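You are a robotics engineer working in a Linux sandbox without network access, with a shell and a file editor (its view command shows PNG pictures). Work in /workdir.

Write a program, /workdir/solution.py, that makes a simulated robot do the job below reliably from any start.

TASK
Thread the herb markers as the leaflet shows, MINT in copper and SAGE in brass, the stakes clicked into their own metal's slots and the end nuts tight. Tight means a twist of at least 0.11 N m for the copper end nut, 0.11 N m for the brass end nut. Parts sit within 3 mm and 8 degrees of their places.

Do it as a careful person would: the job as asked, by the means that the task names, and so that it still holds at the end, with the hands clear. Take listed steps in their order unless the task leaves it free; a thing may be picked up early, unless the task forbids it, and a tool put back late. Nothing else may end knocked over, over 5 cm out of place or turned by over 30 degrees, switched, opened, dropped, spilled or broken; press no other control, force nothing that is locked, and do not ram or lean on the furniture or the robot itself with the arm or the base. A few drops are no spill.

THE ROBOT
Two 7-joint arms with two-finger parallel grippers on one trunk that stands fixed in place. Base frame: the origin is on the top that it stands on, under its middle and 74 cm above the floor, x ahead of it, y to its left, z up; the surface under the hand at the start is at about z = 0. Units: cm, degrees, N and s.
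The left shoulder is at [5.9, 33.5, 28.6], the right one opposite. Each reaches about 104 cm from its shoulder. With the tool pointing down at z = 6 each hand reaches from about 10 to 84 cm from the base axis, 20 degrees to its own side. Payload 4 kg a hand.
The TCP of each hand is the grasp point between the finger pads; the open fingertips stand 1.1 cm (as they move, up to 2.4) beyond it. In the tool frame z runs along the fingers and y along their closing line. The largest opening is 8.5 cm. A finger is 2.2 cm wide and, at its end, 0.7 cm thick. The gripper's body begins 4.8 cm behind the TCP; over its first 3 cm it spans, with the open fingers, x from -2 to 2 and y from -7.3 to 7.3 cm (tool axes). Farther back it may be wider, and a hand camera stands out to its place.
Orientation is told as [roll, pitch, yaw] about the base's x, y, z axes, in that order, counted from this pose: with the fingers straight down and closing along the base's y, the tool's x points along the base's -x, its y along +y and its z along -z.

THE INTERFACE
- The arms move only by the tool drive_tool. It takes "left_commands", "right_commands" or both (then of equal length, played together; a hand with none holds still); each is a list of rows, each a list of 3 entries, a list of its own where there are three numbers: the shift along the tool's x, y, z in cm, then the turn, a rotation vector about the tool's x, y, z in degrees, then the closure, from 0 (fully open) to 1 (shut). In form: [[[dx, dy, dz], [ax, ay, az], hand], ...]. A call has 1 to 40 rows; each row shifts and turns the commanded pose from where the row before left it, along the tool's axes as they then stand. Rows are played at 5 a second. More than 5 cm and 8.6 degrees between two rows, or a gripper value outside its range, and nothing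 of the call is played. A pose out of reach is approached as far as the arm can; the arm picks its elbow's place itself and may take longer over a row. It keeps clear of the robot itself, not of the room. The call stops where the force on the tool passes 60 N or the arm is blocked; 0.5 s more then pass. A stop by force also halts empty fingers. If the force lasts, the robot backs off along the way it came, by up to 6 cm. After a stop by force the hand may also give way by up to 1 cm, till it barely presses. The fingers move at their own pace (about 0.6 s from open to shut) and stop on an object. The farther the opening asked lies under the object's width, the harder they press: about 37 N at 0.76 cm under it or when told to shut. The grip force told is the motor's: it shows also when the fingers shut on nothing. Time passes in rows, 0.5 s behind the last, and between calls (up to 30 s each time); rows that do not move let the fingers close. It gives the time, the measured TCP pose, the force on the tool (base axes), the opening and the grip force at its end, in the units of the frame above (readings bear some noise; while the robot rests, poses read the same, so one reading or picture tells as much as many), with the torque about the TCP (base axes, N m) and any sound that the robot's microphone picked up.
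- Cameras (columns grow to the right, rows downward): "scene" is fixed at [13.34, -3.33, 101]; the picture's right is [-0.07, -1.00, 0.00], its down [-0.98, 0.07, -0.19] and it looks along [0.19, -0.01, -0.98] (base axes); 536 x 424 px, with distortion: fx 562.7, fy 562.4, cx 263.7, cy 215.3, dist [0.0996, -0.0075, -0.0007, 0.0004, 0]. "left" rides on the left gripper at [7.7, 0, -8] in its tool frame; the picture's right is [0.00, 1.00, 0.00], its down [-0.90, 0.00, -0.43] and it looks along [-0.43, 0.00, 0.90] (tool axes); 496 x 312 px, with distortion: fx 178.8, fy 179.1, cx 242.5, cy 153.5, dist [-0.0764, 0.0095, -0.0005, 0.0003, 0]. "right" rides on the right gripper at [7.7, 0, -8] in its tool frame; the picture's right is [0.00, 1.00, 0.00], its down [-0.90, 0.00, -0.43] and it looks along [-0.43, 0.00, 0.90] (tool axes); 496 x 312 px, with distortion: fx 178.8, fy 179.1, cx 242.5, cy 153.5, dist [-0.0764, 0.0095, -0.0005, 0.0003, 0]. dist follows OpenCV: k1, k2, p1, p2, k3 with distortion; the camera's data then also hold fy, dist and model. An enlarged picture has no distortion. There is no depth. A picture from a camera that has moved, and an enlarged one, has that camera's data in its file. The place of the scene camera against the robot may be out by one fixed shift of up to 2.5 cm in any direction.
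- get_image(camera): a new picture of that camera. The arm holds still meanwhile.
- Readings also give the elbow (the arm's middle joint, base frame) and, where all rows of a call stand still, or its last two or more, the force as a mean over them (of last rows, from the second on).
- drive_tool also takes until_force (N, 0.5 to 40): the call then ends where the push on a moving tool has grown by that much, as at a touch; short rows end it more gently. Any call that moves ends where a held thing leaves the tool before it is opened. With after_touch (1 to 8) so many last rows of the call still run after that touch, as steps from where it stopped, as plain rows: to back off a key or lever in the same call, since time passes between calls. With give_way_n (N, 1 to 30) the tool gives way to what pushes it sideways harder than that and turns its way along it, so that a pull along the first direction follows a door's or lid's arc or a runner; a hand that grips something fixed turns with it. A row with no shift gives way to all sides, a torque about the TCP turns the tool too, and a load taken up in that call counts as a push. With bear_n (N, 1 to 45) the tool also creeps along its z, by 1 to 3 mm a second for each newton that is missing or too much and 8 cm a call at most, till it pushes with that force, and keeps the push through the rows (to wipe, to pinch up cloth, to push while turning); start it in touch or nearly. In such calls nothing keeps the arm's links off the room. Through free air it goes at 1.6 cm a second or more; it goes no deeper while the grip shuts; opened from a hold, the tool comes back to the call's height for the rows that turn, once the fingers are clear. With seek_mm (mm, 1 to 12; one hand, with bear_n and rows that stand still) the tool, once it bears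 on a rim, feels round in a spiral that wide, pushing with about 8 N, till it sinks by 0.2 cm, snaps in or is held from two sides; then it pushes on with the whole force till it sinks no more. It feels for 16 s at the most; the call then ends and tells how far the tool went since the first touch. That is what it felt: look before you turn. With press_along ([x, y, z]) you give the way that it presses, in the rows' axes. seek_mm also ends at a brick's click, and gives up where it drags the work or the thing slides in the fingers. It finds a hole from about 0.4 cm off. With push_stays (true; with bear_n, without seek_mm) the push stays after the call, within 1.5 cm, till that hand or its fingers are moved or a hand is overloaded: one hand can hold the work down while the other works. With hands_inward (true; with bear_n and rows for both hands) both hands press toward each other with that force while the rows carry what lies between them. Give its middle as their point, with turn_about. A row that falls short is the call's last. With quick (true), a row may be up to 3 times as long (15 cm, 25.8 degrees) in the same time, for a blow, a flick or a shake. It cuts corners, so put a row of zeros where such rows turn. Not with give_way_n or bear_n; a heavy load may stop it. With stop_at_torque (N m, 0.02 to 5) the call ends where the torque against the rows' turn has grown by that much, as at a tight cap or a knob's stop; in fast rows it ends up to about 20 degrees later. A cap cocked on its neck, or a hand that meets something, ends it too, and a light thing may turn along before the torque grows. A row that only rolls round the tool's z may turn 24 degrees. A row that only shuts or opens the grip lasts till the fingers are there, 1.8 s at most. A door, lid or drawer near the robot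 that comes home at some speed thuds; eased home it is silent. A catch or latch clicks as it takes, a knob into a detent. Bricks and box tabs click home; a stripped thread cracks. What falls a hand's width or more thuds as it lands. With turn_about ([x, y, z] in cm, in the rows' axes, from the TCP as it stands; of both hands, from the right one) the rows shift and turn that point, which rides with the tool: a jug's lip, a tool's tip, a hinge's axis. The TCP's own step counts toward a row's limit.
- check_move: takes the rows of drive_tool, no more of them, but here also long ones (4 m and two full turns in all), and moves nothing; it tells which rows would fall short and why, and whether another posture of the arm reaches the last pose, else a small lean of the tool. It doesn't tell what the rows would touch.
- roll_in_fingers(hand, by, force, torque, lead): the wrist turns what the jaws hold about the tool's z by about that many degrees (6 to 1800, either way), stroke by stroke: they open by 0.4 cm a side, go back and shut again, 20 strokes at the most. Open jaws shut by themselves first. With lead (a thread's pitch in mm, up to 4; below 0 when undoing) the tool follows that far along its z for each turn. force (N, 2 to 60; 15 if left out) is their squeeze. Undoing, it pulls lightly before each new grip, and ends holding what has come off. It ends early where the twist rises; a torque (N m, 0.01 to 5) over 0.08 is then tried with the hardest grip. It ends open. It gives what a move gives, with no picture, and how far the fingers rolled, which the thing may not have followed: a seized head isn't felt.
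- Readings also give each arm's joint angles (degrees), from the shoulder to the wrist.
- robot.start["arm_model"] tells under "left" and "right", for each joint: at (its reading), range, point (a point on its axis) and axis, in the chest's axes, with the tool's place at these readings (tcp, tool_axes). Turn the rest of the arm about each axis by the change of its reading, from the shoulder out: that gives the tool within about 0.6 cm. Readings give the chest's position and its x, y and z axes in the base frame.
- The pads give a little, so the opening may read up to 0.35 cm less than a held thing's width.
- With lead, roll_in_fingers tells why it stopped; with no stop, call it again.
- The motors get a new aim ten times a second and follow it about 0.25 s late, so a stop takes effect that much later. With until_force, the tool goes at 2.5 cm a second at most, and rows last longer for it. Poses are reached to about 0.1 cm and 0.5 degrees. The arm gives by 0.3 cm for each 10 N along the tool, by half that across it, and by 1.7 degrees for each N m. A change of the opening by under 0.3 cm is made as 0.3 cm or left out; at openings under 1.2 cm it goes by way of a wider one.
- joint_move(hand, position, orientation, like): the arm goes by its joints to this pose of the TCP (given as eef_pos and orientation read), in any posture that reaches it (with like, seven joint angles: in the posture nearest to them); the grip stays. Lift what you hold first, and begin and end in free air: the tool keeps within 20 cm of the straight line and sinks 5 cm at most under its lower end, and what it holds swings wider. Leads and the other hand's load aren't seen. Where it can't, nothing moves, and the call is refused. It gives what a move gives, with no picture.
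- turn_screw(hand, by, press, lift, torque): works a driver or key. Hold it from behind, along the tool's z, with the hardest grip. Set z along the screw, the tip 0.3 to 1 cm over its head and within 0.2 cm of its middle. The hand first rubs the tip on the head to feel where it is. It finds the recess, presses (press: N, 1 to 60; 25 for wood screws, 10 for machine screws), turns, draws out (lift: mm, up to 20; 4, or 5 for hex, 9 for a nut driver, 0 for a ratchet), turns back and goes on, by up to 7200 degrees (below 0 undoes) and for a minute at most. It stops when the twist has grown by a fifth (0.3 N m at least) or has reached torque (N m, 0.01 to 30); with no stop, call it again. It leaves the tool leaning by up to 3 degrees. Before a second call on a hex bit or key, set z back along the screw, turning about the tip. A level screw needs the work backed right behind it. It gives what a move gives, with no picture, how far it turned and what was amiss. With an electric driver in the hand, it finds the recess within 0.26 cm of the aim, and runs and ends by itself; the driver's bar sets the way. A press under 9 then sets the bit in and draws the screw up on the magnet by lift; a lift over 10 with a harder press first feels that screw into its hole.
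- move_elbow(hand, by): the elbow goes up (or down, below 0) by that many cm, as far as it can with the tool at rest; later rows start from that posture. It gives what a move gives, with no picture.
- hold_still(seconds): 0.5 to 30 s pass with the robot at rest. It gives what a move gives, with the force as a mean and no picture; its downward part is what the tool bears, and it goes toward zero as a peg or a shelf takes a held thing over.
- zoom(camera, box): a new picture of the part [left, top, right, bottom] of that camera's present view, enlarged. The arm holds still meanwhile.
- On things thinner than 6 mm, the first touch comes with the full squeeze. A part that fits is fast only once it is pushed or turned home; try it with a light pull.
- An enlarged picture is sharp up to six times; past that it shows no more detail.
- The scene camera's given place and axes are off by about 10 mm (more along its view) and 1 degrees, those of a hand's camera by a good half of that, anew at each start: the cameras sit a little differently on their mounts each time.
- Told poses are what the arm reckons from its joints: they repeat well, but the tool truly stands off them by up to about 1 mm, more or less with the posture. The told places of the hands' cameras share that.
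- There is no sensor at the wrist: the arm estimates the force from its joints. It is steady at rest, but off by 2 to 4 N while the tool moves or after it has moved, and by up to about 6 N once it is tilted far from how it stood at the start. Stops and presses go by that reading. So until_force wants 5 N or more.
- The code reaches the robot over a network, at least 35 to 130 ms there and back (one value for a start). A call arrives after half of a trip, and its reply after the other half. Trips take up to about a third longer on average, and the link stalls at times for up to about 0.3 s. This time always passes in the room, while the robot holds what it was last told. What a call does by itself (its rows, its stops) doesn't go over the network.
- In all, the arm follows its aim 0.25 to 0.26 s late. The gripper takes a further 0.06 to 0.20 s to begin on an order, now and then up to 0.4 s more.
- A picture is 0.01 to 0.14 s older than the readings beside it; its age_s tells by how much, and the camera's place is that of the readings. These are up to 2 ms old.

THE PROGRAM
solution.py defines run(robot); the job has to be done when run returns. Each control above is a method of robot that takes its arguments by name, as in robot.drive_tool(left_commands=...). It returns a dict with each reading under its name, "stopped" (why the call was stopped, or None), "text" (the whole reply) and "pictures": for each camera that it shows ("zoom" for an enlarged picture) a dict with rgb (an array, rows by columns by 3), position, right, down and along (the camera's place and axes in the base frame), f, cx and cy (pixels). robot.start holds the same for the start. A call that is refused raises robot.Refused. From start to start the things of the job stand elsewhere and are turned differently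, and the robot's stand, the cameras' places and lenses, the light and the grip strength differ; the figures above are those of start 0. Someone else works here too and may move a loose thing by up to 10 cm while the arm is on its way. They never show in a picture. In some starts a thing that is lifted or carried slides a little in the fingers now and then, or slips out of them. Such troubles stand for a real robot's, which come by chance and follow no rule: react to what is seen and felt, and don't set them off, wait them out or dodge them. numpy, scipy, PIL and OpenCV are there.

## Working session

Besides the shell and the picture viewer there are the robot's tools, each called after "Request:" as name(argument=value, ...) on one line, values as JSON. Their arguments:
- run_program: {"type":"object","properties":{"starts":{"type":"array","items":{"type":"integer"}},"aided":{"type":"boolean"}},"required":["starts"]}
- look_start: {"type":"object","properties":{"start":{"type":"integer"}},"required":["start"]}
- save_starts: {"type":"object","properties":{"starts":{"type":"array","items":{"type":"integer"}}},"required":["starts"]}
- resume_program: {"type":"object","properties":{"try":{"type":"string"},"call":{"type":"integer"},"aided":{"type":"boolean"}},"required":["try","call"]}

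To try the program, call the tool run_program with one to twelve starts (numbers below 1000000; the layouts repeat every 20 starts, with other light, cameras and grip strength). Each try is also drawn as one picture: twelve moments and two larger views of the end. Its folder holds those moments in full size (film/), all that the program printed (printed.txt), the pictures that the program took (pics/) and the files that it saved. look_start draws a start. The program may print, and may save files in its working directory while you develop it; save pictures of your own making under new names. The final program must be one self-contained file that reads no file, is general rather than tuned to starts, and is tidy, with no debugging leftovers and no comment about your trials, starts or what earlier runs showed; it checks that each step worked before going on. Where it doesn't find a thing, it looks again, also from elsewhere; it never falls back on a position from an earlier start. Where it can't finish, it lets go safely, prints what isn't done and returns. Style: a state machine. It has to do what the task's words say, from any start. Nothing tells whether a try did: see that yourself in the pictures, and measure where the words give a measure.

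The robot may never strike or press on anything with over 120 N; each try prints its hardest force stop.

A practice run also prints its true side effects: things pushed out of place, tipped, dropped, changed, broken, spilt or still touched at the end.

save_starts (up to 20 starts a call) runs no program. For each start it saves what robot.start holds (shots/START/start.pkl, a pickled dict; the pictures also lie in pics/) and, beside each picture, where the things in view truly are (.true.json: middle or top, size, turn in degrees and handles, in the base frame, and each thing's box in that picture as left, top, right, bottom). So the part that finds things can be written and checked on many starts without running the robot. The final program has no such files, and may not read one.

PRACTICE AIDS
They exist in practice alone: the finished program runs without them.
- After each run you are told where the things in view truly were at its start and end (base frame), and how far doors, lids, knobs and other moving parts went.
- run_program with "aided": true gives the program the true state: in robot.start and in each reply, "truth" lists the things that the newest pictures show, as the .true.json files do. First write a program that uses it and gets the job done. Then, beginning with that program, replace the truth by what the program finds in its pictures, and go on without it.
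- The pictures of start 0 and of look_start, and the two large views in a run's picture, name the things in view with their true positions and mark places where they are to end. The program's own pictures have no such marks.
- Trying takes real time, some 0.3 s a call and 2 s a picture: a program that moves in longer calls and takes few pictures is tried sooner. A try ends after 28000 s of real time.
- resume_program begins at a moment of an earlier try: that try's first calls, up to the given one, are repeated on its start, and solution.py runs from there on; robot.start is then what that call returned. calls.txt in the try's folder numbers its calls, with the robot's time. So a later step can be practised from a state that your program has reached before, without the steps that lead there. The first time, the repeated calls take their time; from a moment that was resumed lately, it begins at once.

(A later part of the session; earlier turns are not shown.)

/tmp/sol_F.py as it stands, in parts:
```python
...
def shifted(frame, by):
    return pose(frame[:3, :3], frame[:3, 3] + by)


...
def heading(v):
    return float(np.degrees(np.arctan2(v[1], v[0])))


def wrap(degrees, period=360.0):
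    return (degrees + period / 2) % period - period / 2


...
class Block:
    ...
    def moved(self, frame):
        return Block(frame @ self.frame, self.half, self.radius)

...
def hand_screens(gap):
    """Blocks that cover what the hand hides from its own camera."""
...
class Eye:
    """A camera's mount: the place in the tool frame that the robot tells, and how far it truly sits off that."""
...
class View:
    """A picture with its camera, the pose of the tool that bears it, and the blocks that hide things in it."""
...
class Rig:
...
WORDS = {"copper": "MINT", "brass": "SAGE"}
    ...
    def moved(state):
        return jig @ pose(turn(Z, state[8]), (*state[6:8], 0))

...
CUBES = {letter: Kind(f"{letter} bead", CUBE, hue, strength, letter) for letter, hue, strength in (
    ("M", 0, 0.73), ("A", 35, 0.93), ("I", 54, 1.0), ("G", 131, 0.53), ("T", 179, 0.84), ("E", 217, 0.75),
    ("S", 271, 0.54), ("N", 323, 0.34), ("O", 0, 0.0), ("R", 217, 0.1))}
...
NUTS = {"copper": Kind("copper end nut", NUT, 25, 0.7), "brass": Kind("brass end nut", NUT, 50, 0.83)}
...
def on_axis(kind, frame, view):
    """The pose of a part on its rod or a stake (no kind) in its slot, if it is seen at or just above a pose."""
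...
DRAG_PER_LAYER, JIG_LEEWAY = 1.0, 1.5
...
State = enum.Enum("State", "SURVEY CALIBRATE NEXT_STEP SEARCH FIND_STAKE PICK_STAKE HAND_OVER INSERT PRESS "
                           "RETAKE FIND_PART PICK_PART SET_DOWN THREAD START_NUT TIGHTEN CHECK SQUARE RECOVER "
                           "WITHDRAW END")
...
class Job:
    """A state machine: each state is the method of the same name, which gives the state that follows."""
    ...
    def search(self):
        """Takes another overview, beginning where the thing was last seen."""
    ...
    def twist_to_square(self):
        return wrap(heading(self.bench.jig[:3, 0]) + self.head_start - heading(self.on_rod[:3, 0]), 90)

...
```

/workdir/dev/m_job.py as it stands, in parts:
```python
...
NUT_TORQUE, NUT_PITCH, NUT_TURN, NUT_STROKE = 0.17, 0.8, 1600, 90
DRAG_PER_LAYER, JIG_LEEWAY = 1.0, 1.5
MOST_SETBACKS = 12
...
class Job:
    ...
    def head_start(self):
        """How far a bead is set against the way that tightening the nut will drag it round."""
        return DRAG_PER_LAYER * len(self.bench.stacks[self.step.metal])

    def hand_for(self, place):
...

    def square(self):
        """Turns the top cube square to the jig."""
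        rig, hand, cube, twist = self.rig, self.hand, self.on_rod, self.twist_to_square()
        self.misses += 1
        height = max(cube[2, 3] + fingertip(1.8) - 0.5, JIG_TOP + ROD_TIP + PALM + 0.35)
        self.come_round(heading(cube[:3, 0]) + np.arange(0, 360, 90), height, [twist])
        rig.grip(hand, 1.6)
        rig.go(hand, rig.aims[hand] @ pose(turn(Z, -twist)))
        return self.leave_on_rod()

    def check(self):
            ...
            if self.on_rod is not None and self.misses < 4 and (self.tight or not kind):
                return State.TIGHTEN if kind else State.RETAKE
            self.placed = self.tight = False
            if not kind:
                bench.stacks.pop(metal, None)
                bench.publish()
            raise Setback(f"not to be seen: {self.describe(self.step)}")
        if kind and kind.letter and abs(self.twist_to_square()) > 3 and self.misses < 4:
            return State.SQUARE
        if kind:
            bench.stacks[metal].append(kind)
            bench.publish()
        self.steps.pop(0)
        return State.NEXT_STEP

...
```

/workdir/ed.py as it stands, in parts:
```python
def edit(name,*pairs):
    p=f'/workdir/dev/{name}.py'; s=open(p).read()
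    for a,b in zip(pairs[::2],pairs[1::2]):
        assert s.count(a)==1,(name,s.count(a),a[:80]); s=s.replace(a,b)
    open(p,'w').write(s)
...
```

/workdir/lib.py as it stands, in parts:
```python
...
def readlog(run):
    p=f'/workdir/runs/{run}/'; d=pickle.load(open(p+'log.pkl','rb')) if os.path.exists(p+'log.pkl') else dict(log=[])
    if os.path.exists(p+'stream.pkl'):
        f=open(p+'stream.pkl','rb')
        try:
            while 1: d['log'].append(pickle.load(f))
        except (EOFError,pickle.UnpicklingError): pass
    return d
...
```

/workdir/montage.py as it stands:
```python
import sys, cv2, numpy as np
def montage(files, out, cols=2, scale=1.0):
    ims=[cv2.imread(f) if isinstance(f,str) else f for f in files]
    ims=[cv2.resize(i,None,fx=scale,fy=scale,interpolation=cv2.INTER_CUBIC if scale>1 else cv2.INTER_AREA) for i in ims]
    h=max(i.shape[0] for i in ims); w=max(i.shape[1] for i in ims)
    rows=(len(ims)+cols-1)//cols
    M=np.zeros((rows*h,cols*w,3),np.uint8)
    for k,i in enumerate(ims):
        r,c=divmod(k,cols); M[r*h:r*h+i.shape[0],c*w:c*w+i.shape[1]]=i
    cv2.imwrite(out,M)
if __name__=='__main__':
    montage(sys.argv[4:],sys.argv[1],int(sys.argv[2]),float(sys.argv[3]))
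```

```bash
cd /workdir; sed -n 80,140p dev/x_log.py | cut -c1-260; cat t98.py | head -40; grep -n "def on_axis" -A28 dev/j_parts.py
```

```text
def best_fit(*a,**k):
    r=_best_fit(*a,**k); D.share=r[1]; return r
def drawn(shape,F):
    if D.log and F is not None: D.log[-1].setdefault('drawn',[]).append((next(n for n in('JIG','STAKE','GLASS','NUT','CUBE') if globals()[n] is shape),F))
    return ''
def tf(F): return f'{F[:3,3]} z{F[:3,2]} head {heading(F[:3,0]):.1f}'
spy('settle_eye',lambda r,views,jig:'None' if r is None else f'{tf(r)} eye {delta(np.eye(4),views[0].eye.error)}')
spy('recognise',lambda r,v,p,t,fl:f'{p} floors {fl} -> '+('None '+near_truth(p) if r is None else f'{r[0].name} {tf(r[1])} level {r[2]} {near_truth(r[1][:3,3])}'+drawn(r[0].shape,r[1])))
spy('follow',lambda r,k,F,v,*a:f'share {D.share:.2f} '+('None' if r is None else f'moved {r[:3,3]-F[:3,3]} {wrap(heading(r[:3,0])-heading(F[:3,0])):.1f} {near_truth(r[:3,3])}'+drawn(k.shape,r)))
spy('in_fingers',lambda r,k,F,v,*a:'None' if r is None else f'agree {agreement(k.shape,r,v):.2f} held {(inverse(v.tool)@r)[:3,3]} z{(inverse(v.tool)@r)[:3,2]} change {v.tool[:3,:3].T@(r-F)[:3,3]} {turn_between(r,F):.1f} {near_truth(r[:3,3])}'+drawn(k.shape,r))
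for n_ in('offered_stake','hanging_stake'): spy(n_,lambda r,F,v,*a:f'share {D.share:.2f} '+('None' if r is None else f'change {delta(F,r)} foot moved {carry(r,-BLADE*Z)-carry(F,-BLADE*Z)}'+drawn(STAKE,r)))
spy('locate_stake',lambda r,m,g,v:'None' if r is None else f'{tf(r)} moved {r[:3,3]-g[:3,3]}'+drawn(STAKE,r))
spy('on_axis',lambda r,k,F,v,*a:f'share {D.share:.2f} '+('None' if r is None else f'letter {k and k.letter and round(letter_match(k.letter,r,v),2)} off {delta(F,r)} {near_truth(r[:3,3])}'+drawn(k.shape if k else STAKE,r)))
spy('plan_grasp',lambda r,rig,h,s:f'{h} '+('None' if r is None else f'cost {r.cost:.1f} tool z{r.tool[:3,2]} y{r.tool[:3,1]} opening {r.opening:.1f} held {r.held[:3,3]} z{r.held[:3,2]}'))
spy('track_jig',lambda r,b,v:f'moved {r} share {D.share:.2f} {tf(b.jig)}'+drawn(JIG,b.jig),Bench)
spy('take_in',lambda r,b,v,m,h:f'stakes { {k:f[:3,3] for k,f in b.stakes.items()} } spots '+' '.join(f"({s.place[0]:.0f},{s.place[1]:.0f} {(s.kind or min(KINDS,key=lambda k:k.unlike(s.tint))).name[:2]}{'!' if s.kind else ''})" for s in b.spots),Bench)
spy('find_fixtures',lambda r,b,*a:f'jig {tf(b.jig)} boards {[tf(f) for f in b.boards.values()]} leaflet {b.leaflet[0].frame[:3,3]}',Bench)
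_go=Rig.go; _feel=Job.feel_to
def foot(j,tag):
    if D.state in('insert','thread') and j.hold:
        F=inverse(j.bench.seat(j.step.metal))@j.held_pose(); k=j.step.kind
        say('    foot',tag,carry(F,(-k.half*np.sign(F[2,2]) if k else -BLADE)*Z),'off aim',(j.rig.tool(j.hand)-j.rig.aims[j.hand])[:3,3],round(turn_between(j.rig.tool(j.hand),j.rig.aims[j.hand]),2))
def go(self,*a,**k): _go(self,*a,**k); foot(D.job,'go')
def feel(self,*a,**k): r=_feel(self,*a,**k); foot(self,'feel'); return r
Rig.go=go; Job.feel_to=feel
RESUME=None
def run(robot):
    D.out=open('trace.txt','w'); D.stream=open('stream.pkl','wb')
    try:
        if RESUME:
            n,m,fixed=pickle.loads(zlib.decompress(base64.b64decode(RESUME))); m=pickle.loads(m); D.n=n+2
            pics={h:robot.get_image(camera=h) for h in HANDS}
            robot.start={'arm_model':fixed['model'],**robot.start,**pics['right'],'pictures':{h:pics[h]['pictures'][h] for h in HANDS}}
            job=Job(robot); restore(job,m,fixed); job.run(State[m['state']])
        else: Job(robot).run()
    except Exception: traceback.print_exc(file=D.out); raise
    finally:
        flush(); say('peak MB',__import__('resource').getrusage(0).ru_maxrss//1000,'cpu',round(time.process_time())); D.out.close(); pickle.dump(dict(log=D.log,marks=D.marks,fixed=D.fixed,truth={}),open('log.pkl','wb'))
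import re,glob,sys,collections
C=collections.defaultdict(list)
for p in sorted(glob.glob(f'runs/{sys.argv[1]}*/trace.txt')):
    seq=[]; t=0
    for l in open(p):
        m=re.match(r'  #(\d+) t=(\d+) (\w+)',l)
        if m:
            dt=int(m[2])-t; t=int(m[2])
            if m[3]=='roll_in_fingers':
                r=float(re.search(r'fingers rolled: ([\d.]+)',l)[1]); s=int(re.search(r'strokes: (\d+)',l)[1]); seq.append((r,s,dt,'stopped' in l,re.search(r'yaw (-?\d+)',l)[1]))
        elif l.startswith('== CHECK') and seq:
            odd=[(i+1,)+s[:4] for i,s in enumerate(seq) if s[1]!=2 or s[2]>12 or s[3] or s[0]!=90]
            C[' '.join(f"[{i}: {r:.0f}deg {s}str {2*round(dt/2)}s{' STOP' if st else ''}]" for i,r,s,dt,st in odd)].append(p[5:8]+p[14:-10]); seq=[]
for k,v in sorted(C.items()): print(k,v if len(v)<4 else len(v))
324:def on_axis(kind, frame, view):
325-    """The pose of a part on its rod or a stake (no kind) in its slot, if it is seen at or just above a pose."""
326-    shape, turns = (kind.shape, np.arange(-45, 45, 3) if kind.letter else [0]) if kind else (STAKE, [0])
327-    shifts = (-0.05, 0, 0.05)
328-    seed = search_steps(shape, [frame], view, grid(shifts, shifts, np.arange(-0.1, 0.8, 0.1), [0], [0], turns), frame)
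329-    found, share = best_fit(shape, [seed, frame], [view], (0.03, 0.03, 0.1, 0.5, 0.5, 3), (0.08, 0.05, 0.04))
330-    if kind and kind.letter:
331-        return found if share > OUTLINE_MATCH and letter_match(kind.letter, found, view) > 0.7 else None
332-    return found if share > OUTLINE_MATCH else None
```

```bash
cd /workdir; cat show.py | head -40; ls *.py | tr '\n' ' '; wc -l dev/*.py
```

```text
# show.py RUNDIR cols scale n1 n2 ... : logged pictures with fitted outlines
from lib import *
import sys
d=readlog(os.path.basename(sys.argv[1])); ims=[]
for l in d['log']:
    if any(str(l['n'])==t or l['tag'].endswith('_'+t) for t in sys.argv[4:]):
        e=Eye(l['mount']); e.error=l['eye']; v=View(l['pic'],e,l['tool'],[s.moved(l['tool']) for s in hand_screens(l['gap'])])
        im=bgr(v.rgb)
        for name,F in l.get('drawn',[]): overlay(v,globals()[name],F,im=im)
        cv2.putText(im,l['tag'],(4,16),0,.6,(0,255,255),2); ims.append(im)
montage(ims,'v/m.png',int(sys.argv[2]),float(sys.argv[3]))
cmprec.py e1.py e10.py e2.py e3.py e4.py e5.py e6.py e7.py e8.py e9.py ed.py endpics.py evrec.py lib.py mkhand.py mkrec.py mkresume.py mock.py montage.py moves.py off.py plainpics.py probe_roll.py probe_roll2.py show.py showrec.py solution.py summ.py t1.py t10.py t100.py t101.py t102.py t103.py t104.py t105.py t106.py t107.py t11.py t12.py t13.py t14.py t15.py t16.py t17.py t18.py t19.py t2.py t20.py t21.py t22.py t23.py t24.py t25.py t26.py t27.py t28.py t3.py t30.py t31.py t32.py t33.py t34.py t35.py t36.py t37.py t38.py t39.py t4.py t40.py t41.py t42.py t43.py t44.py t45.py t46.py t47.py t48.py t49.py t5.py t50.py t51.py t52.py t53.py t54.py t55.py t56.py t57.py t58.py t59.py t6.py t60.py t61.py t62.py t63.py t64.py t65.py t66.py t67.py t68.py t69.py t7.py t70.py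 t71.py t72.py t73.py t74.py t75.py t76.py t77.py t78.py t79.py t8.py t80.py t81.py t82.py t83.py t84.py t85.py t86.py t87.py t88.py t89.py t9.py t90.py t91.py t92.py t93.py t94.py t95.py t96.py t97.py t98.py t99.py     86 dev/a_geom.py
    63 dev/b_arm.py
   104 dev/c_room.py
   101 dev/d_view.py
   194 dev/e_fit.py
   320 dev/f_rig.py
    62 dev/g_shapes.py
    47 dev/h_calib.py
   105 dev/i_survey.py
   332 dev/j_parts.py
   213 dev/k_bench.py
   229 dev/l_plan.py
   662 dev/m_job.py
    34 dev/x0.py
    41 dev/x1.py
    48 dev/x2.py
    52 dev/x3.py
    40 dev/x4.py
     6 dev/x5.py
    16 dev/x6.py
    40 dev/x_dev.py
     1 dev/x_dp.py
    19 dev/x_drop.py
     2 dev/x_ds.py
   117 dev/x_log.py
     1 dev/x_res.py
     2 dev/x_resume.py
  2937 total
```

```bash
cd /workdir; cat lib.py | head -40; cat > t108.py <<'E'
# drag of the cubes by tightening, measured in the check picture after it
from lib import *
import sys,glob,re
rows=[]
for p in sorted(glob.glob(f'runs/{sys.argv[1]}_start*/trace.txt')):
    name=p.split('/')[1]; L=open(p).read().split('\n')
    try: d=readlog(name)
    except Exception as e: continue
    placed={}; step=None; st=None; prev=None; after={}
    for l in L:
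        m=re.match(r'== (\w+) after #(\d+) t=(\d+) : ?(.*)',l)
        if m:
            if m[1]!=st: prev=st
            st,step=m[1],m[4]
        m=re.search(r'on_axis: share \S+ letter [\d.]+ off \[(.*?)\]',l)
        if m: placed[step[0]]=float(m[1].split()[-1])
        m=re.match(r'  #(\d+) zoom',l)
        if m and st=='CHECK' and prev=='TIGHTEN': after[step.split()[0]]=int(m[1])
    for metal,n in after.items():
        ls={l['n']:l for l in d['log']}
        l=ls[n]; J=[F for nm,F in ls[n-1].get('drawn',[]) if nm=='JIG'] if n-1 in ls else []
        N=[F for nm,F in l.get('drawn',[]) if nm=='NUT']
        if not J or not N: continue
        e=Eye(l['mount']); e.error=l['eye']; v=View(l['pic'],e,l['tool'],[s.moved(l['tool']) for s in hand_screens(l['gap'])])
        out=[]
        for i,c in enumerate(WORDS[metal][:2]):
            F=J[0].copy(); F[:3,3]=N[0][:3,3]-Z*(NUTS[metal].half+.9+1.8*i)
            r=on_axis(CUBES[c],F,v)
            out.append(f"{c} placed {placed.get(c,np.nan):5.1f} now {np.nan if r is None else wrap(heading(r[:3,0])-heading(F[:3,0]),90):5.1f}")
            if r is not None and i==0: rows.append((placed.get(c,np.nan),wrap(heading(r[:3,0])-heading(F[:3,0]),90)))
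        print(name,' | '.join(out),flush=True)
rows=np.array(rows); print('drag',np.sort(rows[:,1]-rows[:,0]).round(1))
E
time python3 t108.py '0[34][8901]' 2>&1 | tail -70
```

```text
# offline helpers (dev only)
import glob, pickle, os
for f in sorted(glob.glob('/workdir/dev/[a-w]_*.py')): exec(compile(open(f).read(),f,'exec'))
from montage import montage
np.set_printoptions(precision=2,suppress=True,linewidth=170)
def bgr(a): return np.ascontiguousarray(np.clip(a,0,255).astype(np.uint8)[...,::-1])
def ortho(v,x0,x1,y0,y1,z=0,res=.25):
    xs=np.arange(x1,x0,-res); ys=np.arange(y1,y0,-res); P=grid(xs,ys,[z]).reshape(len(xs),len(ys),3)
    im=bgr(v.colours(P,v.rgb)); at=v.project(P); loc=carry(inverse(v.frame),P)
    im[~((at>=0)&(at<v.size)).all(-1)|(loc[...,2]<.35*np.linalg.norm(loc,axis=-1))]=0
    for x in range(int(np.ceil(x0/10))*10,int(x1),10): cv2.line(im,(0,int((x1-x)/res)),(8,int((x1-x)/res)),(0,0,255)); cv2.putText(im,str(x),(8,int((x1-x)/res)+3),0,.35,(0,0,255))
    for y in range(int(np.ceil(y0/10))*10,int(y1),10): cv2.line(im,(int((y1-y)/res),im.shape[0]-1),(int((y1-y)/res),im.shape[0]-30),(0,0,255)); cv2.putText(im,str(y),(int((y1-y)/res)+1,im.shape[0]-3),0,.35,(0,0,255))
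    return im
def load(path):
    d=pickle.load(open(path,'rb')); eyes={h:Eye(next((inverse(l['tool'])@camera_pose(l['pic']) for l in d['log'] if l['hand']==h),np.eye(4))) for h in HANDS}; d['eyes']=eyes; d['views']={}
    for l in d['log']:
        v=View(l['pic'],eyes[l['hand']],l['tool'],[s.moved(l['tool']) for s in hand_screens(l['gap'])]); v.hand=l['hand']; v.tag=l['tag']; v.gap=l['gap']
        d['views'].setdefault(l['tag'],[]).append(v)
    return d
def overlay(v,shape,frame,col=(0,255,0),im=None,k=1):
    if im is None: im=cv2.resize(bgr(v.rgb),None,fx=k,fy=k,interpolation=cv2.INTER_CUBIC)
    _,at,n=shape.drawn(frame,v)
    for p in at: cv2.circle(im,tuple(np.round(((p+.5)*k-.5)*16).astype(int)),14,col,-1,cv2.LINE_AA,4)
    return im
def crop(v,im,P,half,k=1,out=200):
    c=(v.project(np.array(P))+.5)*k-.5; h=half*v.scale(P)*k; s=out/(2*h)
    return cv2.warpAffine(im,np.array([[s,0,out/2-c[0]*s],[0,s,out/2-c[1]*s]]),(out,out),flags=cv2.INTER_AREA)
def dims(make,p0,items,iters=3,reach=.06,names=None):
    """items: (frame, views, freedom, eye). alternates pose fits with a joint linear step on the dimensions."""
    p=np.array(p0,float)
    for it in range(iters):
        S=make(p); H=np.eye(len(p))*10; g=np.zeros(len(p)); q=[]
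        for item in items:
            fr,views,free,eye=item
            fr,a=fit(S,fr,views,free,(reach,reach*.7),eye=eye); item[0]=fr; q.append(a); Js=[];rs=[];ws=[]
            for v in views:
                px=max(reach*v.scale(fr[:3,3]),2); pts,n,t,c,off=edges_near(S,fr,v,px)
                if len(pts)<5: continue
                f=lambda P,F=fr:(v.project(carry(F,P))*n).sum(1); base=f(pts); cols=[]; e=carry(inverse(fr),v.place); P0=S.outline(e)[0]
                idx=[np.argmin(np.linalg.norm(P0-x,axis=1)) for x in pts]
038_start70 M placed   3.4 now  -1.9 | I placed   2.3 now   nan
038_start70 S placed   2.8 now  -1.5 | A placed   3.0 now   nan
038_start71 M placed   3.4 now  -0.4 | I placed   2.9 now   0.1
038_start71 S placed   3.0 now   1.3 | A placed   2.6 now   1.7
038_start72 M placed   2.9 now  -4.1 | I placed   2.4 now  -2.3
038_start72 S placed   3.2 now   1.6 | A placed   3.0 now   nan
038_start73 M placed   3.8 now   2.5 | I placed   1.9 now   1.6
038_start73 S placed   2.5 now   0.7 | A placed   2.4 now   nan
038_start74 M placed   3.6 now   0.1 | I placed   2.2 now   0.8
038_start74 S placed   3.2 now   0.6 | A placed   2.4 now   0.2
038_start75 M placed   2.4 now   0.7 | I placed   2.4 now   1.2
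038_start75 S placed   3.3 now  -0.7 | A placed   2.4 now  -0.6
038_start76 M placed   2.6 now  -1.0 | I placed   1.4 now  -1.4
038_start76 S placed   3.0 now  -0.2 | A placed   2.0 now   nan
038_start77 M placed   2.7 now   2.4 | I placed   2.4 now   1.5
038_start77 S placed   5.1 now   1.8 | A placed   0.9 now   nan
038_start78 M placed   2.9 now   0.5 | I placed   2.1 now   0.2
038_start78 S placed   3.2 now   0.6 | A placed   3.0 now   nan
039_start119 M placed   3.0 now   2.7 | I placed   0.8 now   0.2
039_start119 S placed   2.9 now   1.9 | A placed   2.4 now   nan
039_start120 M placed   2.1 now   0.2 | I placed   1.9 now   1.3
039_start120 S placed   4.5 now   1.5 | A placed   3.3 now   nan
039_start121 M placed   3.2 now   0.3 | I placed   2.3 now   0.0
039_start121 S placed   2.4 now   0.7 | A placed   1.9 now   0.2
039_start122 M placed   3.2 now  -0.8 | I placed   3.7 now  -0.4
039_start122 S placed   3.9 now  -0.4 | A placed   3.3 now   nan
039_start123 M placed   0.4 now  -0.2 | I placed   1.8 now  -0.8
039_start123 S placed   2.9 now   1.6 | A placed   2.2 now   nan
039_start124 M placed   4.0 now   0.9 | I placed   3.5 now   0.3
039_start124 S placed   2.3 now   0.3 | A placed   2.4 now   nan
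039_start125 M placed   3.9 now   1.9 | I placed   1.7 now   2.1
039_start125 S placed   2.2 now   1.7 | A placed   2.0 now   nan
039_start126 M placed   2.8 now   1.1 | I placed   2.7 now   2.4
039_start126 S placed   3.8 now   1.6 | A placed   2.8 now   nan
039_start127 M placed   3.3 now  -4.4 | I placed   1.1 now   nan
039_start127 S placed   4.8 now  -1.3 | A placed   2.1 now   nan
040_start128 M placed   4.5 now   2.9 | I placed   2.6 now   2.7
040_start128 S placed   3.5 now   3.7 | A placed   3.2 now   nan
040_start129 M placed   3.7 now   2.9 | I placed   3.6 now   1.6
040_start129 S placed   4.3 now  -1.4 | A placed   3.4 now   nan
040_start130 M placed   4.9 now   6.5 | I placed   3.2 now   5.8
040_start130 S placed   3.4 now   1.7 | A placed   2.6 now   nan
040_start131 M placed   6.4 now   1.9 | I placed   4.3 now   1.5
040_start131 S placed   4.4 now   6.2 | A placed   2.7 now   nan
040_start132 M placed   4.0 now   1.8 | I placed   3.9 now   2.0
040_start132 S placed   3.6 now   1.3 | A placed   2.1 now   nan
040_start133 M placed   3.9 now  -1.0 | I placed   2.6 now   0.5
040_start133 S placed   2.2 now  -0.0 | A placed   3.1 now   nan
040_start134 M placed   3.5 now   0.2 | I placed   2.6 now   0.6
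040_start134 S placed   3.5 now   1.1 | A placed   3.0 now   nan
040_start135 M placed   3.5 now  -0.3 | I placed   3.2 now   0.3
040_start135 S placed   3.6 now  -5.4 | A placed   3.1 now   nan
040_start136 M placed   2.3 now   5.5 | I placed   2.4 now   nan
040_start136 S placed   4.1 now   1.2 | A placed   3.0 now   nan
drag [-9.  -7.7 -7.  -6.  -5.7 -5.3 -4.9 -4.5 -4.3 -4.3 -4.1 -4.  -3.8 -3.8 -3.6 -3.5 -3.4 -3.3 -3.2 -3.1 -3.1 -2.9 -2.9 -2.6 -2.6 -2.4 -2.4 -2.3 -2.2 -2.2 -2.2 -2.1 -2.
 -1.9 -1.8 -1.8 -1.7 -1.7 -1.7 -1.7 -1.7 -1.5 -1.3 -1.3 -0.9 -0.8 -0.6 -0.5 -0.3 -0.3  0.2  1.6  1.7  3.2]
real	0m4.650s
user	0m3.578s
sys	0m1.161s
```

```bash
cd /workdir; cat > t109.py <<'E'
# yaw of the top cube: as placed, after the nut's first turn, after tightening
from lib import *
import sys,glob,re
rows=[]
for p in sorted(glob.glob(f'runs/{sys.argv[1]}_start*/trace.txt')):
    name=p.split('/')[1]; L=open(p).read().split('\n')
    try: d=readlog(name)
    except Exception as e: continue
    placed={}; step=None; st=None; prev=None; after={}
    for l in L:
        m=re.match(r'== (\w+) after #(\d+) t=(\d+) : ?(.*)',l)
        if m:
            if m[1]!=st: prev=st
            st,step=m[1],m[4]
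        m=re.search(r'on_axis: share \S+ letter [\d.]+ off \[(.*?)\]',l)
        if m: placed[step[0]]=float(m[1].split()[-1])
        m=re.match(r'  #(\d+) zoom',l)
        if m and st=='CHECK' and prev in('TIGHTEN','START_NUT'): after[step.split()[0],prev]=int(m[1])
    ls={l['n']:l for l in d['log']}
    for metal in WORDS:
        c=WORDS[metal][0]; row=[placed.get(c,np.nan)]
        for k in('START_NUT','TIGHTEN'):
            n=after.get((metal,k)); val=np.nan
            if n:
                l=ls[n]; J=[F for nm,F in ls[n-1].get('drawn',[]) if nm=='JIG'] if n-1 in ls else []
                N=[F for nm,F in l.get('drawn',[]) if nm=='NUT']
                if J and N:
                    e=Eye(l['mount']); e.error=l['eye']; v=View(l['pic'],e,l['tool'],[s.moved(l['tool']) for s in hand_screens(l['gap'])])
                    F=J[0].copy(); F[:3,3]=N[0][:3,3]; F[2,3]=16.1
                    r=on_axis(CUBES[c],F,v)
                    if r is not None: val=wrap(heading(r[:3,0])-heading(F[:3,0]),90)
            row.append(val)
        rows.append(row)
        if abs(row[2]-row[0]+2.7)>3 or abs(row[1]-row[0])>1.5: print(name,c,np.round(row,1))
rows=np.array(rows); print('first turn',np.nanmean(rows[:,1]-rows[:,0]),np.nanstd(rows[:,1]-rows[:,0]),'tighten',np.nanmean(rows[:,2]-rows[:,1]),np.nanstd(rows[:,2]-rows[:,1]),np.isnan(rows).sum(0))
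E
python3 t109.py '0[34][678901]' 2>&1 | tail -40
```

```text
036_start48 S [0.3 1.8 1.1]
037_start50 M [ 1.2  2.8 -1.8]
037_start50 S [ 1.4 -1.6 -7.2]
037_start53 M [1.6 4.2 1.5]
037_start53 S [ 1.1 -0.4 -0.2]
037_start56 M [0.6 2.9 1.2]
037_start59 S [0.9 2.5 0.6]
038_start70 M [ 3.4  6.9 -1.8]
038_start72 M [ 2.9 -1.7 -4.1]
038_start75 M [2.4 5.2 1.6]
038_start77 S [5.1 3.1 1.8]
039_start120 S [4.5 2.1 1.5]
039_start123 M [ 0.4  3.7 -0.2]
039_start126 M [2.8 5.7 1.1]
039_start127 M [ 3.3  4.8 -5.7]
039_start127 S [ 4.8  2.5 -1.4]
040_start128 M [4.6 6.1 3. ]
040_start128 S [3.4 6.6 3.7]
040_start129 M [3.7 5.9 3.8]
040_start129 S [ 4.3  4.4 -1.7]
040_start130 M [4.9 7.1 6.9]
040_start131 M [6.4 4.6 1.9]
040_start131 S [4.4 9.5 6.3]
040_start133 M [ 3.9  2.1 -0.8]
040_start133 S [ 2.2  4.5 -0.1]
040_start134 S [3.5 1.9 1.1]
040_start135 S [ 3.6  3.9 -5.5]
040_start136 M [2.3 5.6 5.5]
first turn 0.32294739183512844 1.5625839147587426 tighten -2.8224040195500826 1.8428056599259364 [0 5 7]
```

```bash
cd /workdir; cat mkresume.py; grep -n "PALM\|def fingertip\|ROD_TIP" dev/[a-l]_*.py | head -20; cat dev/g_shapes.py | sed -n 1,62p
```

```text
import sys,pickle,zlib,base64
d=pickle.load(open(sys.argv[1]+'/log.pkl','rb')); n=int(sys.argv[2])
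open('/workdir/dev/x_res.py','w').write('RESUME=%r\n'%base64.b64encode(zlib.compress(pickle.dumps((n,d['marks'][n],d['fixed'])))).decode())
print(pickle.loads(d['marks'][n])['state'])
dev/c_room.py:41:PALM = -4.8
dev/c_room.py:45:def fingertip(gap):
dev/c_room.py:76:    blocks = [Block.between((-2.1, -7.5, -10), (2.1, 7.5, PALM + 0.1))]
dev/c_room.py:79:                   Block.between((-2.0, side * (inner - 0.1), tip - 3.7), (2.0, side * (inner + 4.5), PALM))]
dev/g_shapes.py:7:BLADE, COLLAR, ROD_TIP = 6.2, 1.2, 10.4
dev/g_shapes.py:30:             lathe([(0.24, z) for z in np.linspace(COLLAR + 0.5, ROD_TIP - 0.5, 18)]),
dev/g_shapes.py:31:             lathe(np.column_stack([0.25 * np.cos(arc), ROD_TIP - 0.25 + 0.25 * np.sin(arc)]), 8),
dev/j_parts.py:247:STAKE_ENDS = np.outer((-BLADE, ROD_TIP), Z)
dev/k_bench.py:56:                             Block.between((0, 0, 0), (0, 0, ROD_TIP), frame, 0.45),
dev/k_bench.py:59:            things[metal] = [Block.between((0, 0, 0), (0, 0, ROD_TIP - 0.2), self.seat(metal), 0.3),
dev/l_plan.py:172:    grasps = [pose(np.column_stack([-side * X, side * Y, -Z]), Z * (ROD_TIP + PALM + 0.6)) for side in (1, -1)]


# ---------------------------------------------------------------- the things of the kit

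WORDS = {"copper": "MINT", "brass": "SAGE"}
JIG_TOP, SLOT_OFFSET = 7.4, 4.5
BLADE, COLLAR, ROD_TIP = 6.2, 1.2, 10.4
COLLAR_WIDTH, ROD_WIDTH = 1.8, 0.48


def jig_shape():
    """The top of the jig; x runs along the slots."""
    edges = [rectangle(7.985, 3.18, step=0.53)]
    for side, half in itertools.product((1, -1), ((1.977, 1.576), (0.77, 0.2))):
        edges.append(rectangle(*half, middle=(side * SLOT_OFFSET, 0), step=0.23))
    return Shape(edges)


def stake_shape():
    """From the collar's underside, z runs up the rod and x across the blade."""
    width, thick = 0.68, 0.12
    out, end = turn(Y, np.linspace(90, 270, 21)) @ Z, (width - BLADE) * Z
    edges = [ring(0.89, COLLAR - 0.12, (1, 0), (0.7, 0.7)), ring(0.78, COLLAR, (0, 1))]
    for face in (Y, -Y):
        edges += [crease(width * side + thick * face - 0.1 * Z, width * side + thick * face + end, face, side, 0.37)
                  for side in (X, -X)]
        edges.append(np.hstack([end + thick * face + width * out, np.cross(Y, out), np.tile(face, (len(out), 1)), out]))
    collar, arc = [(0.6, 0), (0.78, 0), (0.86, 0.03), (0.89, 0.13), (0.89, 0.45)], np.radians([0, 25, 50, 75, 89])
    skins = [lathe(collar + [(0.89, 0.75), (0.89, COLLAR - 0.12)]),
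             lathe([(0.24, z) for z in np.linspace(COLLAR + 0.5, ROD_TIP - 0.5, 18)]),
             lathe(np.column_stack([0.25 * np.cos(arc), ROD_TIP - 0.25 + 0.25 * np.sin(arc)]), 8),
             np.array([np.hstack([end + y * Y + width * out, out]) for y in np.linspace(-0.07, 0.07, 8)])]
    return Shape(edges, skins, [Block.between((-0.6, -0.6, 0.08), (0.6, 0.6, 1.0))])


def cube_shape(holes):
    edges = [ring(0.31, side * 0.9, (0, side), count=12) for side in holes]
    for a, b in itertools.combinations(np.vstack([np.eye(3), -np.eye(3)]), 2):
        if a @ b == 0:
            along = 0.8 * np.cross(a, b)
            edges.append(crease(0.88 * (a + b) - along, 0.88 * (a + b) + along, a, b, 0.22))
    return Shape(edges)


def glass_shape():
    heights = np.linspace(-1, 1, 7)
    edges = [edge for side in (1, -1) for edge in (ring(0.715, side * 0.62, (0, side), (0.87, 0.5 * side), 24),
                                                   ring(0.3, side * 0.62, (0, side), count=14))]
    return Shape(edges, [lathe(np.column_stack([0.925 - 0.16 * heights ** 2, 0.62 * heights]))])


def nut_shape():
    arc = np.radians(np.linspace(20, 88, 7))
    skins = [lathe([(0.81, z) for z in np.linspace(-0.9, 0.24, 7)]),
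             lathe(np.column_stack([0.77 * np.cos(arc), 0.28 + 0.645 * np.sin(arc)]))]
    edges = [ring(0.82, -0.9, (0, -1), (1, 0), 24), ring(0.81, 0.24, (1, 0), (0.6, 0.8), 24),
             ring(0.26, -0.9, (0, -1), count=12)]
    return Shape(edges, skins, [Block.between((-0.55, -0.55, -0.8), (0.55, 0.55, 0.55))])


JIG, STAKE, GLASS, NUT = jig_shape(), stake_shape(), glass_shape(), nut_shape()
CUBE, PLAIN_CUBE = cube_shape((1, -1)), cube_shape(())
```

```bash
cd /workdir; cat ed.py; sed -n '/== TIGHTEN after #466/,/== NEXT_STEP after #519/p' runs/040_start130/trace.txt | cut -c1-200 | tail -14; cat build.sh; cat dev/x_resume.py
```

```text
def edit(name,*pairs):
    p=f'/workdir/dev/{name}.py'; s=open(p).read()
    for a,b in zip(pairs[::2],pairs[1::2]):
        assert s.count(a)==1,(name,s.count(a),a[:80]); s=s.replace(a,b)
    open(p,'w').write(s)
def between(name,a,b,new):
    p=f'/workdir/dev/{name}.py'; s=open(p).read(); i=s.index(a); j=s.index(b,i) if b else len(s)
    open(p,'w').write(s[:i]+new+s[j:])
  #510 t=1082 roll_in_fingers right {'by': 90, 'force': 15, 'torque': 0.17, 'lead': 0.8} -> [34.01 -0.29 19.97] z[ 0. -0. -1.] yaw 120 gap 2.49 F[-0.2 -1.9 -2.1] fingers rolled: 90.0 | strokes: 2
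  #511 t=1086 drive_tool right  -> [34.02 -0.54 19.95] z[-0. -0. -1.] yaw -150 gap 3.39 F[ 0.5 -1.2 -1.7] 
  #512 t=1093 roll_in_fingers right {'by': 90, 'force': 15, 'torque': 0.17, 'lead': 0.8} -> [33.97 -0.42 19.94] z[-0.  0. -1.] yaw 120 gap 2.49 F[-0.5 -1.3 -0.7] fingers rolled: 90.0 | strokes: 2
  #513 t=1097 drive_tool right  -> [34.02 -0.44 19.98] z[ 0. -0. -1.] yaw -150 gap 3.39 F[ 0.  -1.  -1.1] 
  #514 t=1108 roll_in_fingers right {'by': 90, 'force': 15, 'torque': 0.17, 'lead': 0.8} -> [34.02 -0.44 19.95] z[ 0. -0. -1.] yaw -154 gap 2.49 F[-0.8 -1.2 -1.1] fingers rolled: 2.0 | strokes: 2 | st
  #515 t=1109 drive_tool right  -> [34.02 -0.44 19.94] z[ 0. -0. -1.] yaw -154 gap 3.0 F[-0.9 -1.4 -1.1] 
  #516 t=1110 drive_tool right  -> [34.03 -0.42 24.38] z[ 0. -0. -1.] yaw -154 gap 3.0 F[-1.6 -1.4 -1.2] 
== CHECK after #516 t=1110 : copper end nut on the copper stake
  #517 t=1112 drive_tool right  -> [39.44  2.14 24.3 ] z[-0. -0. -1.] yaw -154 gap 3.0 F[-0.9 -1.3 -0.8] 
  #518 zoom right
    track_jig: moved 0.04730644104112105 share 0.93 [29.54 -0.96  7.4 ] z[ 0. -0.  1.] head 6.4
  #519 zoom right
    on_axis: share 0.68 letter None off [ 0.06  0.05  0.08  0.03  0.04 -0.  ] 
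== NEXT_STEP after #519 t=1112 : brass end nut on the brass stake
#!/bin/bash
cd /workdir; cat dev/[a-w]_*.py $(for x in "$@"; do echo dev/$x.py; done) > solution.py; python3 -m py_compile solution.py && wc solution.py
STATE={'left': ([[-0.5942, 0.8043, 0.0, 30.2206], [-0.8043, -0.5942, 0.0, 0.2583], [0.0, -0.0, 1.0, 7.3431], [0.0, 0.0, 0.0, 1.0]], [[0.99997, -0.00293, -0.00705, -0.25084], [0.00292, 0.99999, -0.00172, 0.38664], [0.00706, 0.0017, 0.99997, 0.18766], [0.0, 0.0, 0.0, 1.0]]), 'right': ([[-0.6016, 0.7988, 0.0, 30.249], [-0.7988, -0.6016, 0.0, 0.3016], [0.0, -0.0, 1.0, 7.3647], [0.0, 0.0, 0.0, 1.0]], [[0.99982, -0.0143, -0.01222, 0.33617], [0.01438, 0.99987, 0.00669, 0.79045], [0.01212, -0.00686, 0.9999, -0.13803], [0.0, 0.0, 0.0, 1.0]])}
MODEL={'left': {'at': [-35.73, 30.4, -82.51, 98.37, 30.72, 79.08, 127.86], 'range': [[-175.0, 175.0], [-126.0, 126.0], [-175.0, 175.0], [2.0, 145.0], [-175.0, 175.0], [-117.0, 117.0], [-175.0, 175.0]], 'point': [[6.0, 33.0, -12.83], [5.69, 33.44, 0.0], [13.96, 40.17, 18.15], [22.21, 46.0, 36.61], [34.39, 29.48, 32.96], [40.77, 21.26, 30.94], [40.73, 21.27, 14.19]], 'axis': [[0.0, 0.0, -1.0], [-0.5839, 0.8118, 0.0], [0.4108, 0.2955, 0.8625], [0.618, 0.6052, -0.5018], [0.6034, -0.7743, -0.1908], [0.7888, 0.6147, -0.0003], [-0.0011, 0.0009, -1.0]], 'slides': [False, False, False, False, False, False, False], 'tcp': [40.72, 21.28, -0.01], 'tool_axes': [[-1.0, -0.0012, 0.0011], [-0.0012, 1.0, 0.0009], [-0.0011, 0.0009, -1.0]]}, 'right': {'at': [-36.76, 34.79, -80.9, 82.5, 34.29, 90.96, 138.49], 'range': [[-175.0, 175.0], [-126.0, 126.0], [-175.0, 175.0], [2.0, 145.0], [-175.0, 175.0], [-117.0, 117.0], [-175.0, 175.0]], 'point': [[6.0, -33.0, -12.83], [5.68, -33.43, 0.0], [14.91, -41.13, 17.28], [24.17, -47.92, 34.92], [39.43, -33.72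, 35.65], [47.35, -26.68, 35.84], [47.34, -26.66, 19.09]], 'axis': [[0.0, 0.0, 1.0], [0.5985, 0.8011, 0.0], [-0.4571, 0.3415, -0.8213], [-0.555, 0.612, 0.5634], [-0.7487, -0.6627, -0.0178], [-0.6628, 0.7488, 0.0001], [-0.0007, -0.0007, 1.0]], 'slides': [False, False, False, False, False, False, False], 'tcp': [47.35, -26.65, 4.89], 'tool_axes': [[-1.0, 0.0001, -0.0007], [0.0001, 1.0, 0.0007], [0.0007, 0.0007, -1.0]]}}
```

```bash
cd /workdir; cp -r dev /tmp/dev_ctx15a; python3 - <<'E'
from ed import *
edit('m_job','DRAG_PER_LAYER, JIG_LEEWAY = 1.0, 1.5','DRAG_PER_LAYER, JIG_LEEWAY = 0.7, 1.5',
'''        """How far a bead is set against the way that tightening the nut will drag it round."""
        return DRAG_PER_LAYER * len(self.bench.stacks[self.step.metal])
''','''        """How far a cube is set against the way that tightening the nut will drag it round."""
        return DRAG_PER_LAYER * len(self.bench.stacks[self.step.metal]) if self.step.kind.letter else 0
''',
'''    def square(self):
''','''    def dragged_askew(self, nut, view):
        """Finds the cube under the nut; tells whether it has come out of square."""
        cube = self.bench.stacks[self.step.metal][-1]
        self.on_rod = on_axis(cube, shifted(nut, -(self.step.kind.half + cube.half) * Z), view)
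        return self.on_rod is not None and abs(self.twist_to_square()) > 6

    def square(self):
''',
'''            return State.SQUARE
        if kind:
''','''            return State.SQUARE
        if self.tight and self.dragged_askew(place, view) and self.misses < 4:
            self.tight = False
            return State.SQUARE
        if kind:
''')
E
python3 mkresume.py runs/040_start130 516; cat > dev/x_one.py <<'E'
_ns=Job.next_step
Job.next_step=lambda self:(_ns(self),State.WITHDRAW)[1]
E
./build.sh x_log x_res x_one; grep -n "^516\|^ *516" runs/040_start130/calls.txt | cut -c1-150
```

```text
CHECK
  2647  16213 188051 solution.py
516:516 1110.5 s drive_tool
```

Request:
resume_program(try="040_start130", call=516)

```text
start 130: the program ran to its end; ended at 1153 s after 27 calls; force stops 0; side effects: none; picture: runs/041_start130/film.png
truly, at the start (base frame, cm): threading jig middle [29.6, -1.0, 3.7], turned -173.0 degrees; round glass bead middle [33.2, -40.9, 1.4], turned -5.0 degrees; teal letter bead middle [40.2, 23.4, 1.7], turned -27.0 degrees; pink letter bead middle [42.1, 15.4, 1.3], turned -51.0 degrees; yellow letter bead middle [28.2, 27.8, 1.7], turned 160.0 degrees; red letter bead middle [26.2, 9.9, 1.7], turned 128.0 degrees; round glass bead middle [34.1, -19.3, 0.6], turned -139.0 degrees; blue letter bead middle [24.6, 22.3, 1.7], turned 169.0 degrees; green letter bead middle [24.1, 27.0, 1.7], turned 86.0 degrees; orange letter bead middle [20.9, 17.4, 0.9], turned 88.0 degrees; purple letter bead middle [21.5, 13.4, 0.9], turned -2.0 degrees; copper marker stake middle [31.7, -25.4, 2.8], turned -85.0 degrees; copper end nut middle [45.3, -24.2, 0.9], turned 16.0 degrees; brass marker stake middle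 [32.1, -30.9, 2.8], turned -85.0 degrees; brass end nut middle [26.7, -22.6, 1.7], turned 83.0 degrees; leaflet middle [54.8, 5.5, 13.3], turned -92.0 degrees
truly, at the end (base frame, cm): threading jig middle [29.6, -0.9, 3.7], turned -174.0 degrees; round glass bead middle [34.1, -0.4, 9.2], turned -4.0 degrees; teal letter bead middle [34.0, -0.4, 10.7], turned -86.0 degrees; pink letter bead middle [34.1, -0.4, 12.5], turned -86.0 degrees; yellow letter bead middle [34.0, -0.5, 14.3], turned -176.0 degrees; red letter bead middle [34.0, -0.5, 16.1], turned -174.0 degrees; round glass bead middle [25.1, -1.5, 9.2], turned -108.0 degrees; blue letter bead middle [25.2, -1.5, 10.7], turned -172.0 degrees; green letter bead middle [25.1, -1.4, 12.5], turned 98.0 degrees; orange letter bead middle [25.1, -1.4, 14.3], turned 99.0 degrees; purple letter bead middle [25.1, -1.4, 16.1], turned 10.0 degrees; copper marker stake middle [34.1, -0.5, 9.5], turned 6.0 degrees; copper end nut middle [34.1, -0.5, 17.9], turned 44.0 degrees; brass marker stake middle [25.1, -1.4, 9.5], turned 6.0 degrees; brass end nut middle [26.7, -22.6, 1.7], turned 83.0 degrees; purple cloth middle [46.7, 43.4, 1.6], its own corners [[43.3, 54.6, 0.1], [37.9, 41.1, 1.3], [44.1, 27.6, 2.2], [57.8, 45.7, 0.1]], 37% lying open
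Not done: brass end nut on the brass stake
```

```bash
cd /workdir; cut -c1-260 runs/041_start130/trace.txt
```

```text
== CHECK after #518 t=1110 : copper end nut on the copper stake
  #519 t=1112 drive_tool right  -> [39.49  2.16 24.31] z[-0. -0. -1.] yaw -154 gap 3.0 F[-0.6 -1.9 -0.7] 
  #520 zoom right
    track_jig: moved 0.080324255937585 share 0.93 [29.58 -0.91  7.4 ] z[ 0. -0.  1.] head 6.3
  #521 zoom right
    on_axis: share 0.63 letter None off [ 0.01  0.01  0.01 -0.02  0.04 -0.  ] 
    on_axis: share 0.61 letter 0.95 off [-0.    0.02  0.01  0.12  0.28  6.18] 
== SQUARE after #521 t=1112 : copper end nut on the copper stake
  #522 t=1114 drive_tool right  -> [39.45  2.14 24.28] z[ 0. -0. -1.] yaw -154 gap 3.39 F[-0.9 -1.8 -0.7] 
  #523 t=1116 joint_move right  -> [34.03 -0.43 24.29] z[ 0.  0. -1.] yaw -167 gap 3.39 F[ 0.1 -1.  -1.4] 
  #524 zoom right
    track_jig: moved 0.062236252475132516 share 0.88 [29.53 -0.93  7.4 ] z[ 0. -0.  1.] head 6.4
  #525 t=1120 drive_tool right {'until_force': 6.0} -> [33.97 -0.44 18.03] z[ 0. -0. -1.] yaw -167 gap 3.39 F[-0.2 -0.8 -1.9] 
  #526 t=1121 drive_tool right  -> [34.1  -0.42 18.06] z[ 0. -0. -1.] yaw -167 gap 1.79 F[ 0.1 -0.9 -2. ] 
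  #527 t=1122 drive_tool right  -> [34.08 -0.43 18.06] z[ 0. -0. -1.] yaw -174 gap 1.79 F[-0.2 -1.2 -1.9] 
  #528 t=1123 drive_tool right  -> [34.08 -0.43 18.06] z[ 0. -0. -1.] yaw -174 gap 3.05 F[ 0.2 -1.1 -2.1] 
  #529 t=1124 drive_tool right  -> [34.05 -0.41 24.39] z[ 0. -0. -1.] yaw -174 gap 3.05 F[ 1.1 -1.2 -1. ] 
== CHECK after #529 t=1124 : copper end nut on the copper stake
  #530 t=1126 drive_tool right  -> [40.01  0.25 24.26] z[ 0. -0. -1.] yaw -174 gap 3.05 F[ 0.  -0.2 -0.9] 
  #531 zoom right
    track_jig: moved 0.04775710391888912 share 0.87 [29.56 -0.89  7.4 ] z[ 0. -0.  1.] head 6.4
  #532 zoom right
    on_axis: share 0.70 letter None off [ 0.02 -0.01 -0.01 -0.11  0.05 -0.  ] 
== TIGHTEN after #532 t=1126 : copper end nut on the copper stake
  #533 t=1128 drive_tool right  -> [39.98  0.25 24.28] z[ 0. -0. -1.] yaw -174 gap 3.44 F[ 0.1 -0.3 -0.9] 
  #534 t=1129 joint_move right  -> [34.03 -0.38 24.28] z[-0.  0. -1.] yaw -150 gap 3.44 F[-1.4 -0.8 -0.4] 
  #535 zoom right
    track_jig: moved 0.057333615974013256 share 0.92 [29.55 -0.95  7.4 ] z[ 0. -0.  1.] head 6.4
  #536 t=1132 drive_tool right {'until_force': 6.0} -> [33.99 -0.39 19.92] z[-0.  0. -1.] yaw -150 gap 3.44 F[-1.2 -1.1 -0.8] 
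  #537 t=1144 roll_in_fingers right {'by': 90, 'force': 15, 'torque': 0.17, 'lead': 0.8} -> [34.08 -0.4  19.97] z[-0.  0. -1.] yaw -158 gap 2.49 F[-0.6 -2.1 -0.3] fingers rolled: 2.0 | strokes: 2 | stopped: the twist at the wrist rose to the torque asked for
  #538 t=1145 drive_tool right  -> [34.08 -0.4  19.97] z[-0.  0. -1.] yaw -158 gap 3.0 F[-0.8 -2.2 -0.5] 
  #539 t=1146 drive_tool right  -> [34.16 -0.42 24.3 ] z[-0.  0. -1.] yaw -158 gap 3.0 F[-0.7 -0.8 -1.4] 
== CHECK after #539 t=1146 : copper end nut on the copper stake
  #540 t=1147 drive_tool right  -> [39.64  1.84 24.21] z[-0.01 -0.   -1.  ] yaw -158 gap 3.0 F[-0.3 -1.4 -0.9] 
  #541 zoom right
    track_jig: moved 0.02023917940876963 share 0.90 [29.54 -0.94  7.4 ] z[ 0. -0.  1.] head 6.3
  #542 zoom right
    on_axis: share 0.63 letter None off [-0.    0.02 -0.07 -0.24  0.02  0.  ] 
    on_axis: share 0.63 letter 0.96 off [-0.01  0.01  0.01  0.13 -0.37 -0.07] 
== NEXT_STEP after #542 t=1147 : brass end nut on the brass stake
== WITHDRAW after #542 t=1147 : brass end nut on the brass stake
  #543 t=1153 joint_move right  -> [ 39.99 -39.96  32.02] z[ 0. -0. -1.] yaw 60 gap 3.0 F[-0.6 -0.8 -0.4] 
peak MB 120 cpu 3
```

```bash
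cd /workdir; python3 - <<'E'
from ed import *
edit('m_job','abs(self.twist_to_square()) > 6','abs(self.twist_to_square()) > 4.5')
E
n=$(grep "== CHECK" runs/040_start135/trace.txt | tail -1 | sed -E 's/.*#([0-9]+).*/\1/'); echo $n; python3 mkresume.py runs/040_start135 $n; ./build.sh x_log x_res
```

```text
738
CHECK
  2645  16210 188235 solution.py
```

Request:
resume_program(try="040_start135", call=738)

```text
start 135: the program ran to its end; ended at 1728 s after 6 calls; force stops 0; side effects: none; picture: runs/042_start135/film.png
truly, at the start (base frame, cm): threading jig middle [34.2, -8.0, 3.7], turned 39.0 degrees; round glass bead middle [36.5, -35.8, 1.4], turned -95.0 degrees; teal letter bead middle [27.8, 14.3, 1.7], turned -161.0 degrees; pink letter bead middle [28.1, 28.8, 1.7], turned 5.0 degrees; yellow letter bead middle [24.1, 8.7, 1.7], turned -53.0 degrees; red letter bead middle [28.9, 4.8, 0.9], turned 155.0 degrees; round glass bead middle [26.9, -36.0, 1.4], turned -153.0 degrees; blue letter bead middle [28.3, 22.1, 1.7], turned -151.0 degrees; green letter bead middle [34.9, 24.5, 1.7], turned 152.0 degrees; orange letter bead middle [32.8, 12.6, 1.7], turned -66.0 degrees; purple letter bead middle [20.7, 20.9, 0.9], turned 78.0 degrees; copper marker stake middle [32.5, -24.1, 2.8], turned -91.0 degrees; copper end nut middle [45.4, -28.5, 0.9], turned -40.0 degrees; brass marker stake middle [32.4, -29.6, 2.8], turned -91.0 degrees; brass end nut middle [42.9, -37.2, 1.7], turned 116.0 degrees; leaflet middle [57.7, -3.4, 13.3], turned -90.0 degrees
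truly, at the end (base frame, cm): threading jig middle [34.2, -8.1, 3.7], turned 39.0 degrees; round glass bead middle [30.8, -11.0, 9.2], turned -91.0 degrees; teal letter bead middle [30.7, -11.0, 10.7], turned 128.0 degrees; pink letter bead middle [30.7, -11.0, 12.5], turned -51.0 degrees; yellow letter bead middle [30.7, -10.9, 14.3], turned -51.0 degrees; red letter bead middle [30.7, -11.0, 16.1], turned 129.0 degrees; round glass bead middle [37.8, -5.3, 9.2], turned 159.0 degrees; blue letter bead middle [37.8, -5.3, 10.7], turned -51.0 degrees; green letter bead middle [37.8, -5.3, 12.5], turned 129.0 degrees; orange letter bead middle [37.8, -5.3, 14.3], turned -50.0 degrees; purple letter bead middle [37.7, -5.4, 16.1], turned -140.0 degrees; copper marker stake middle [30.7, -10.9, 9.5], turned 39.0 degrees; copper end nut middle [30.7, -10.9, 17.9], turned -178.0 degrees; brass marker stake middle [37.7, -5.3, 9.5], turned 39.0 degrees; brass end nut middle [37.7, -5.3, 17.9], turned 4.0 degrees; purple cloth middle [46.7, 43.4, 1.6], its own corners [[43.3, 54.6, 0.1], [37.9, 41.1, 1.3], [44.1, 27.6, 2.2], [57.8, 45.7, 0.1]], 37% lying open
```

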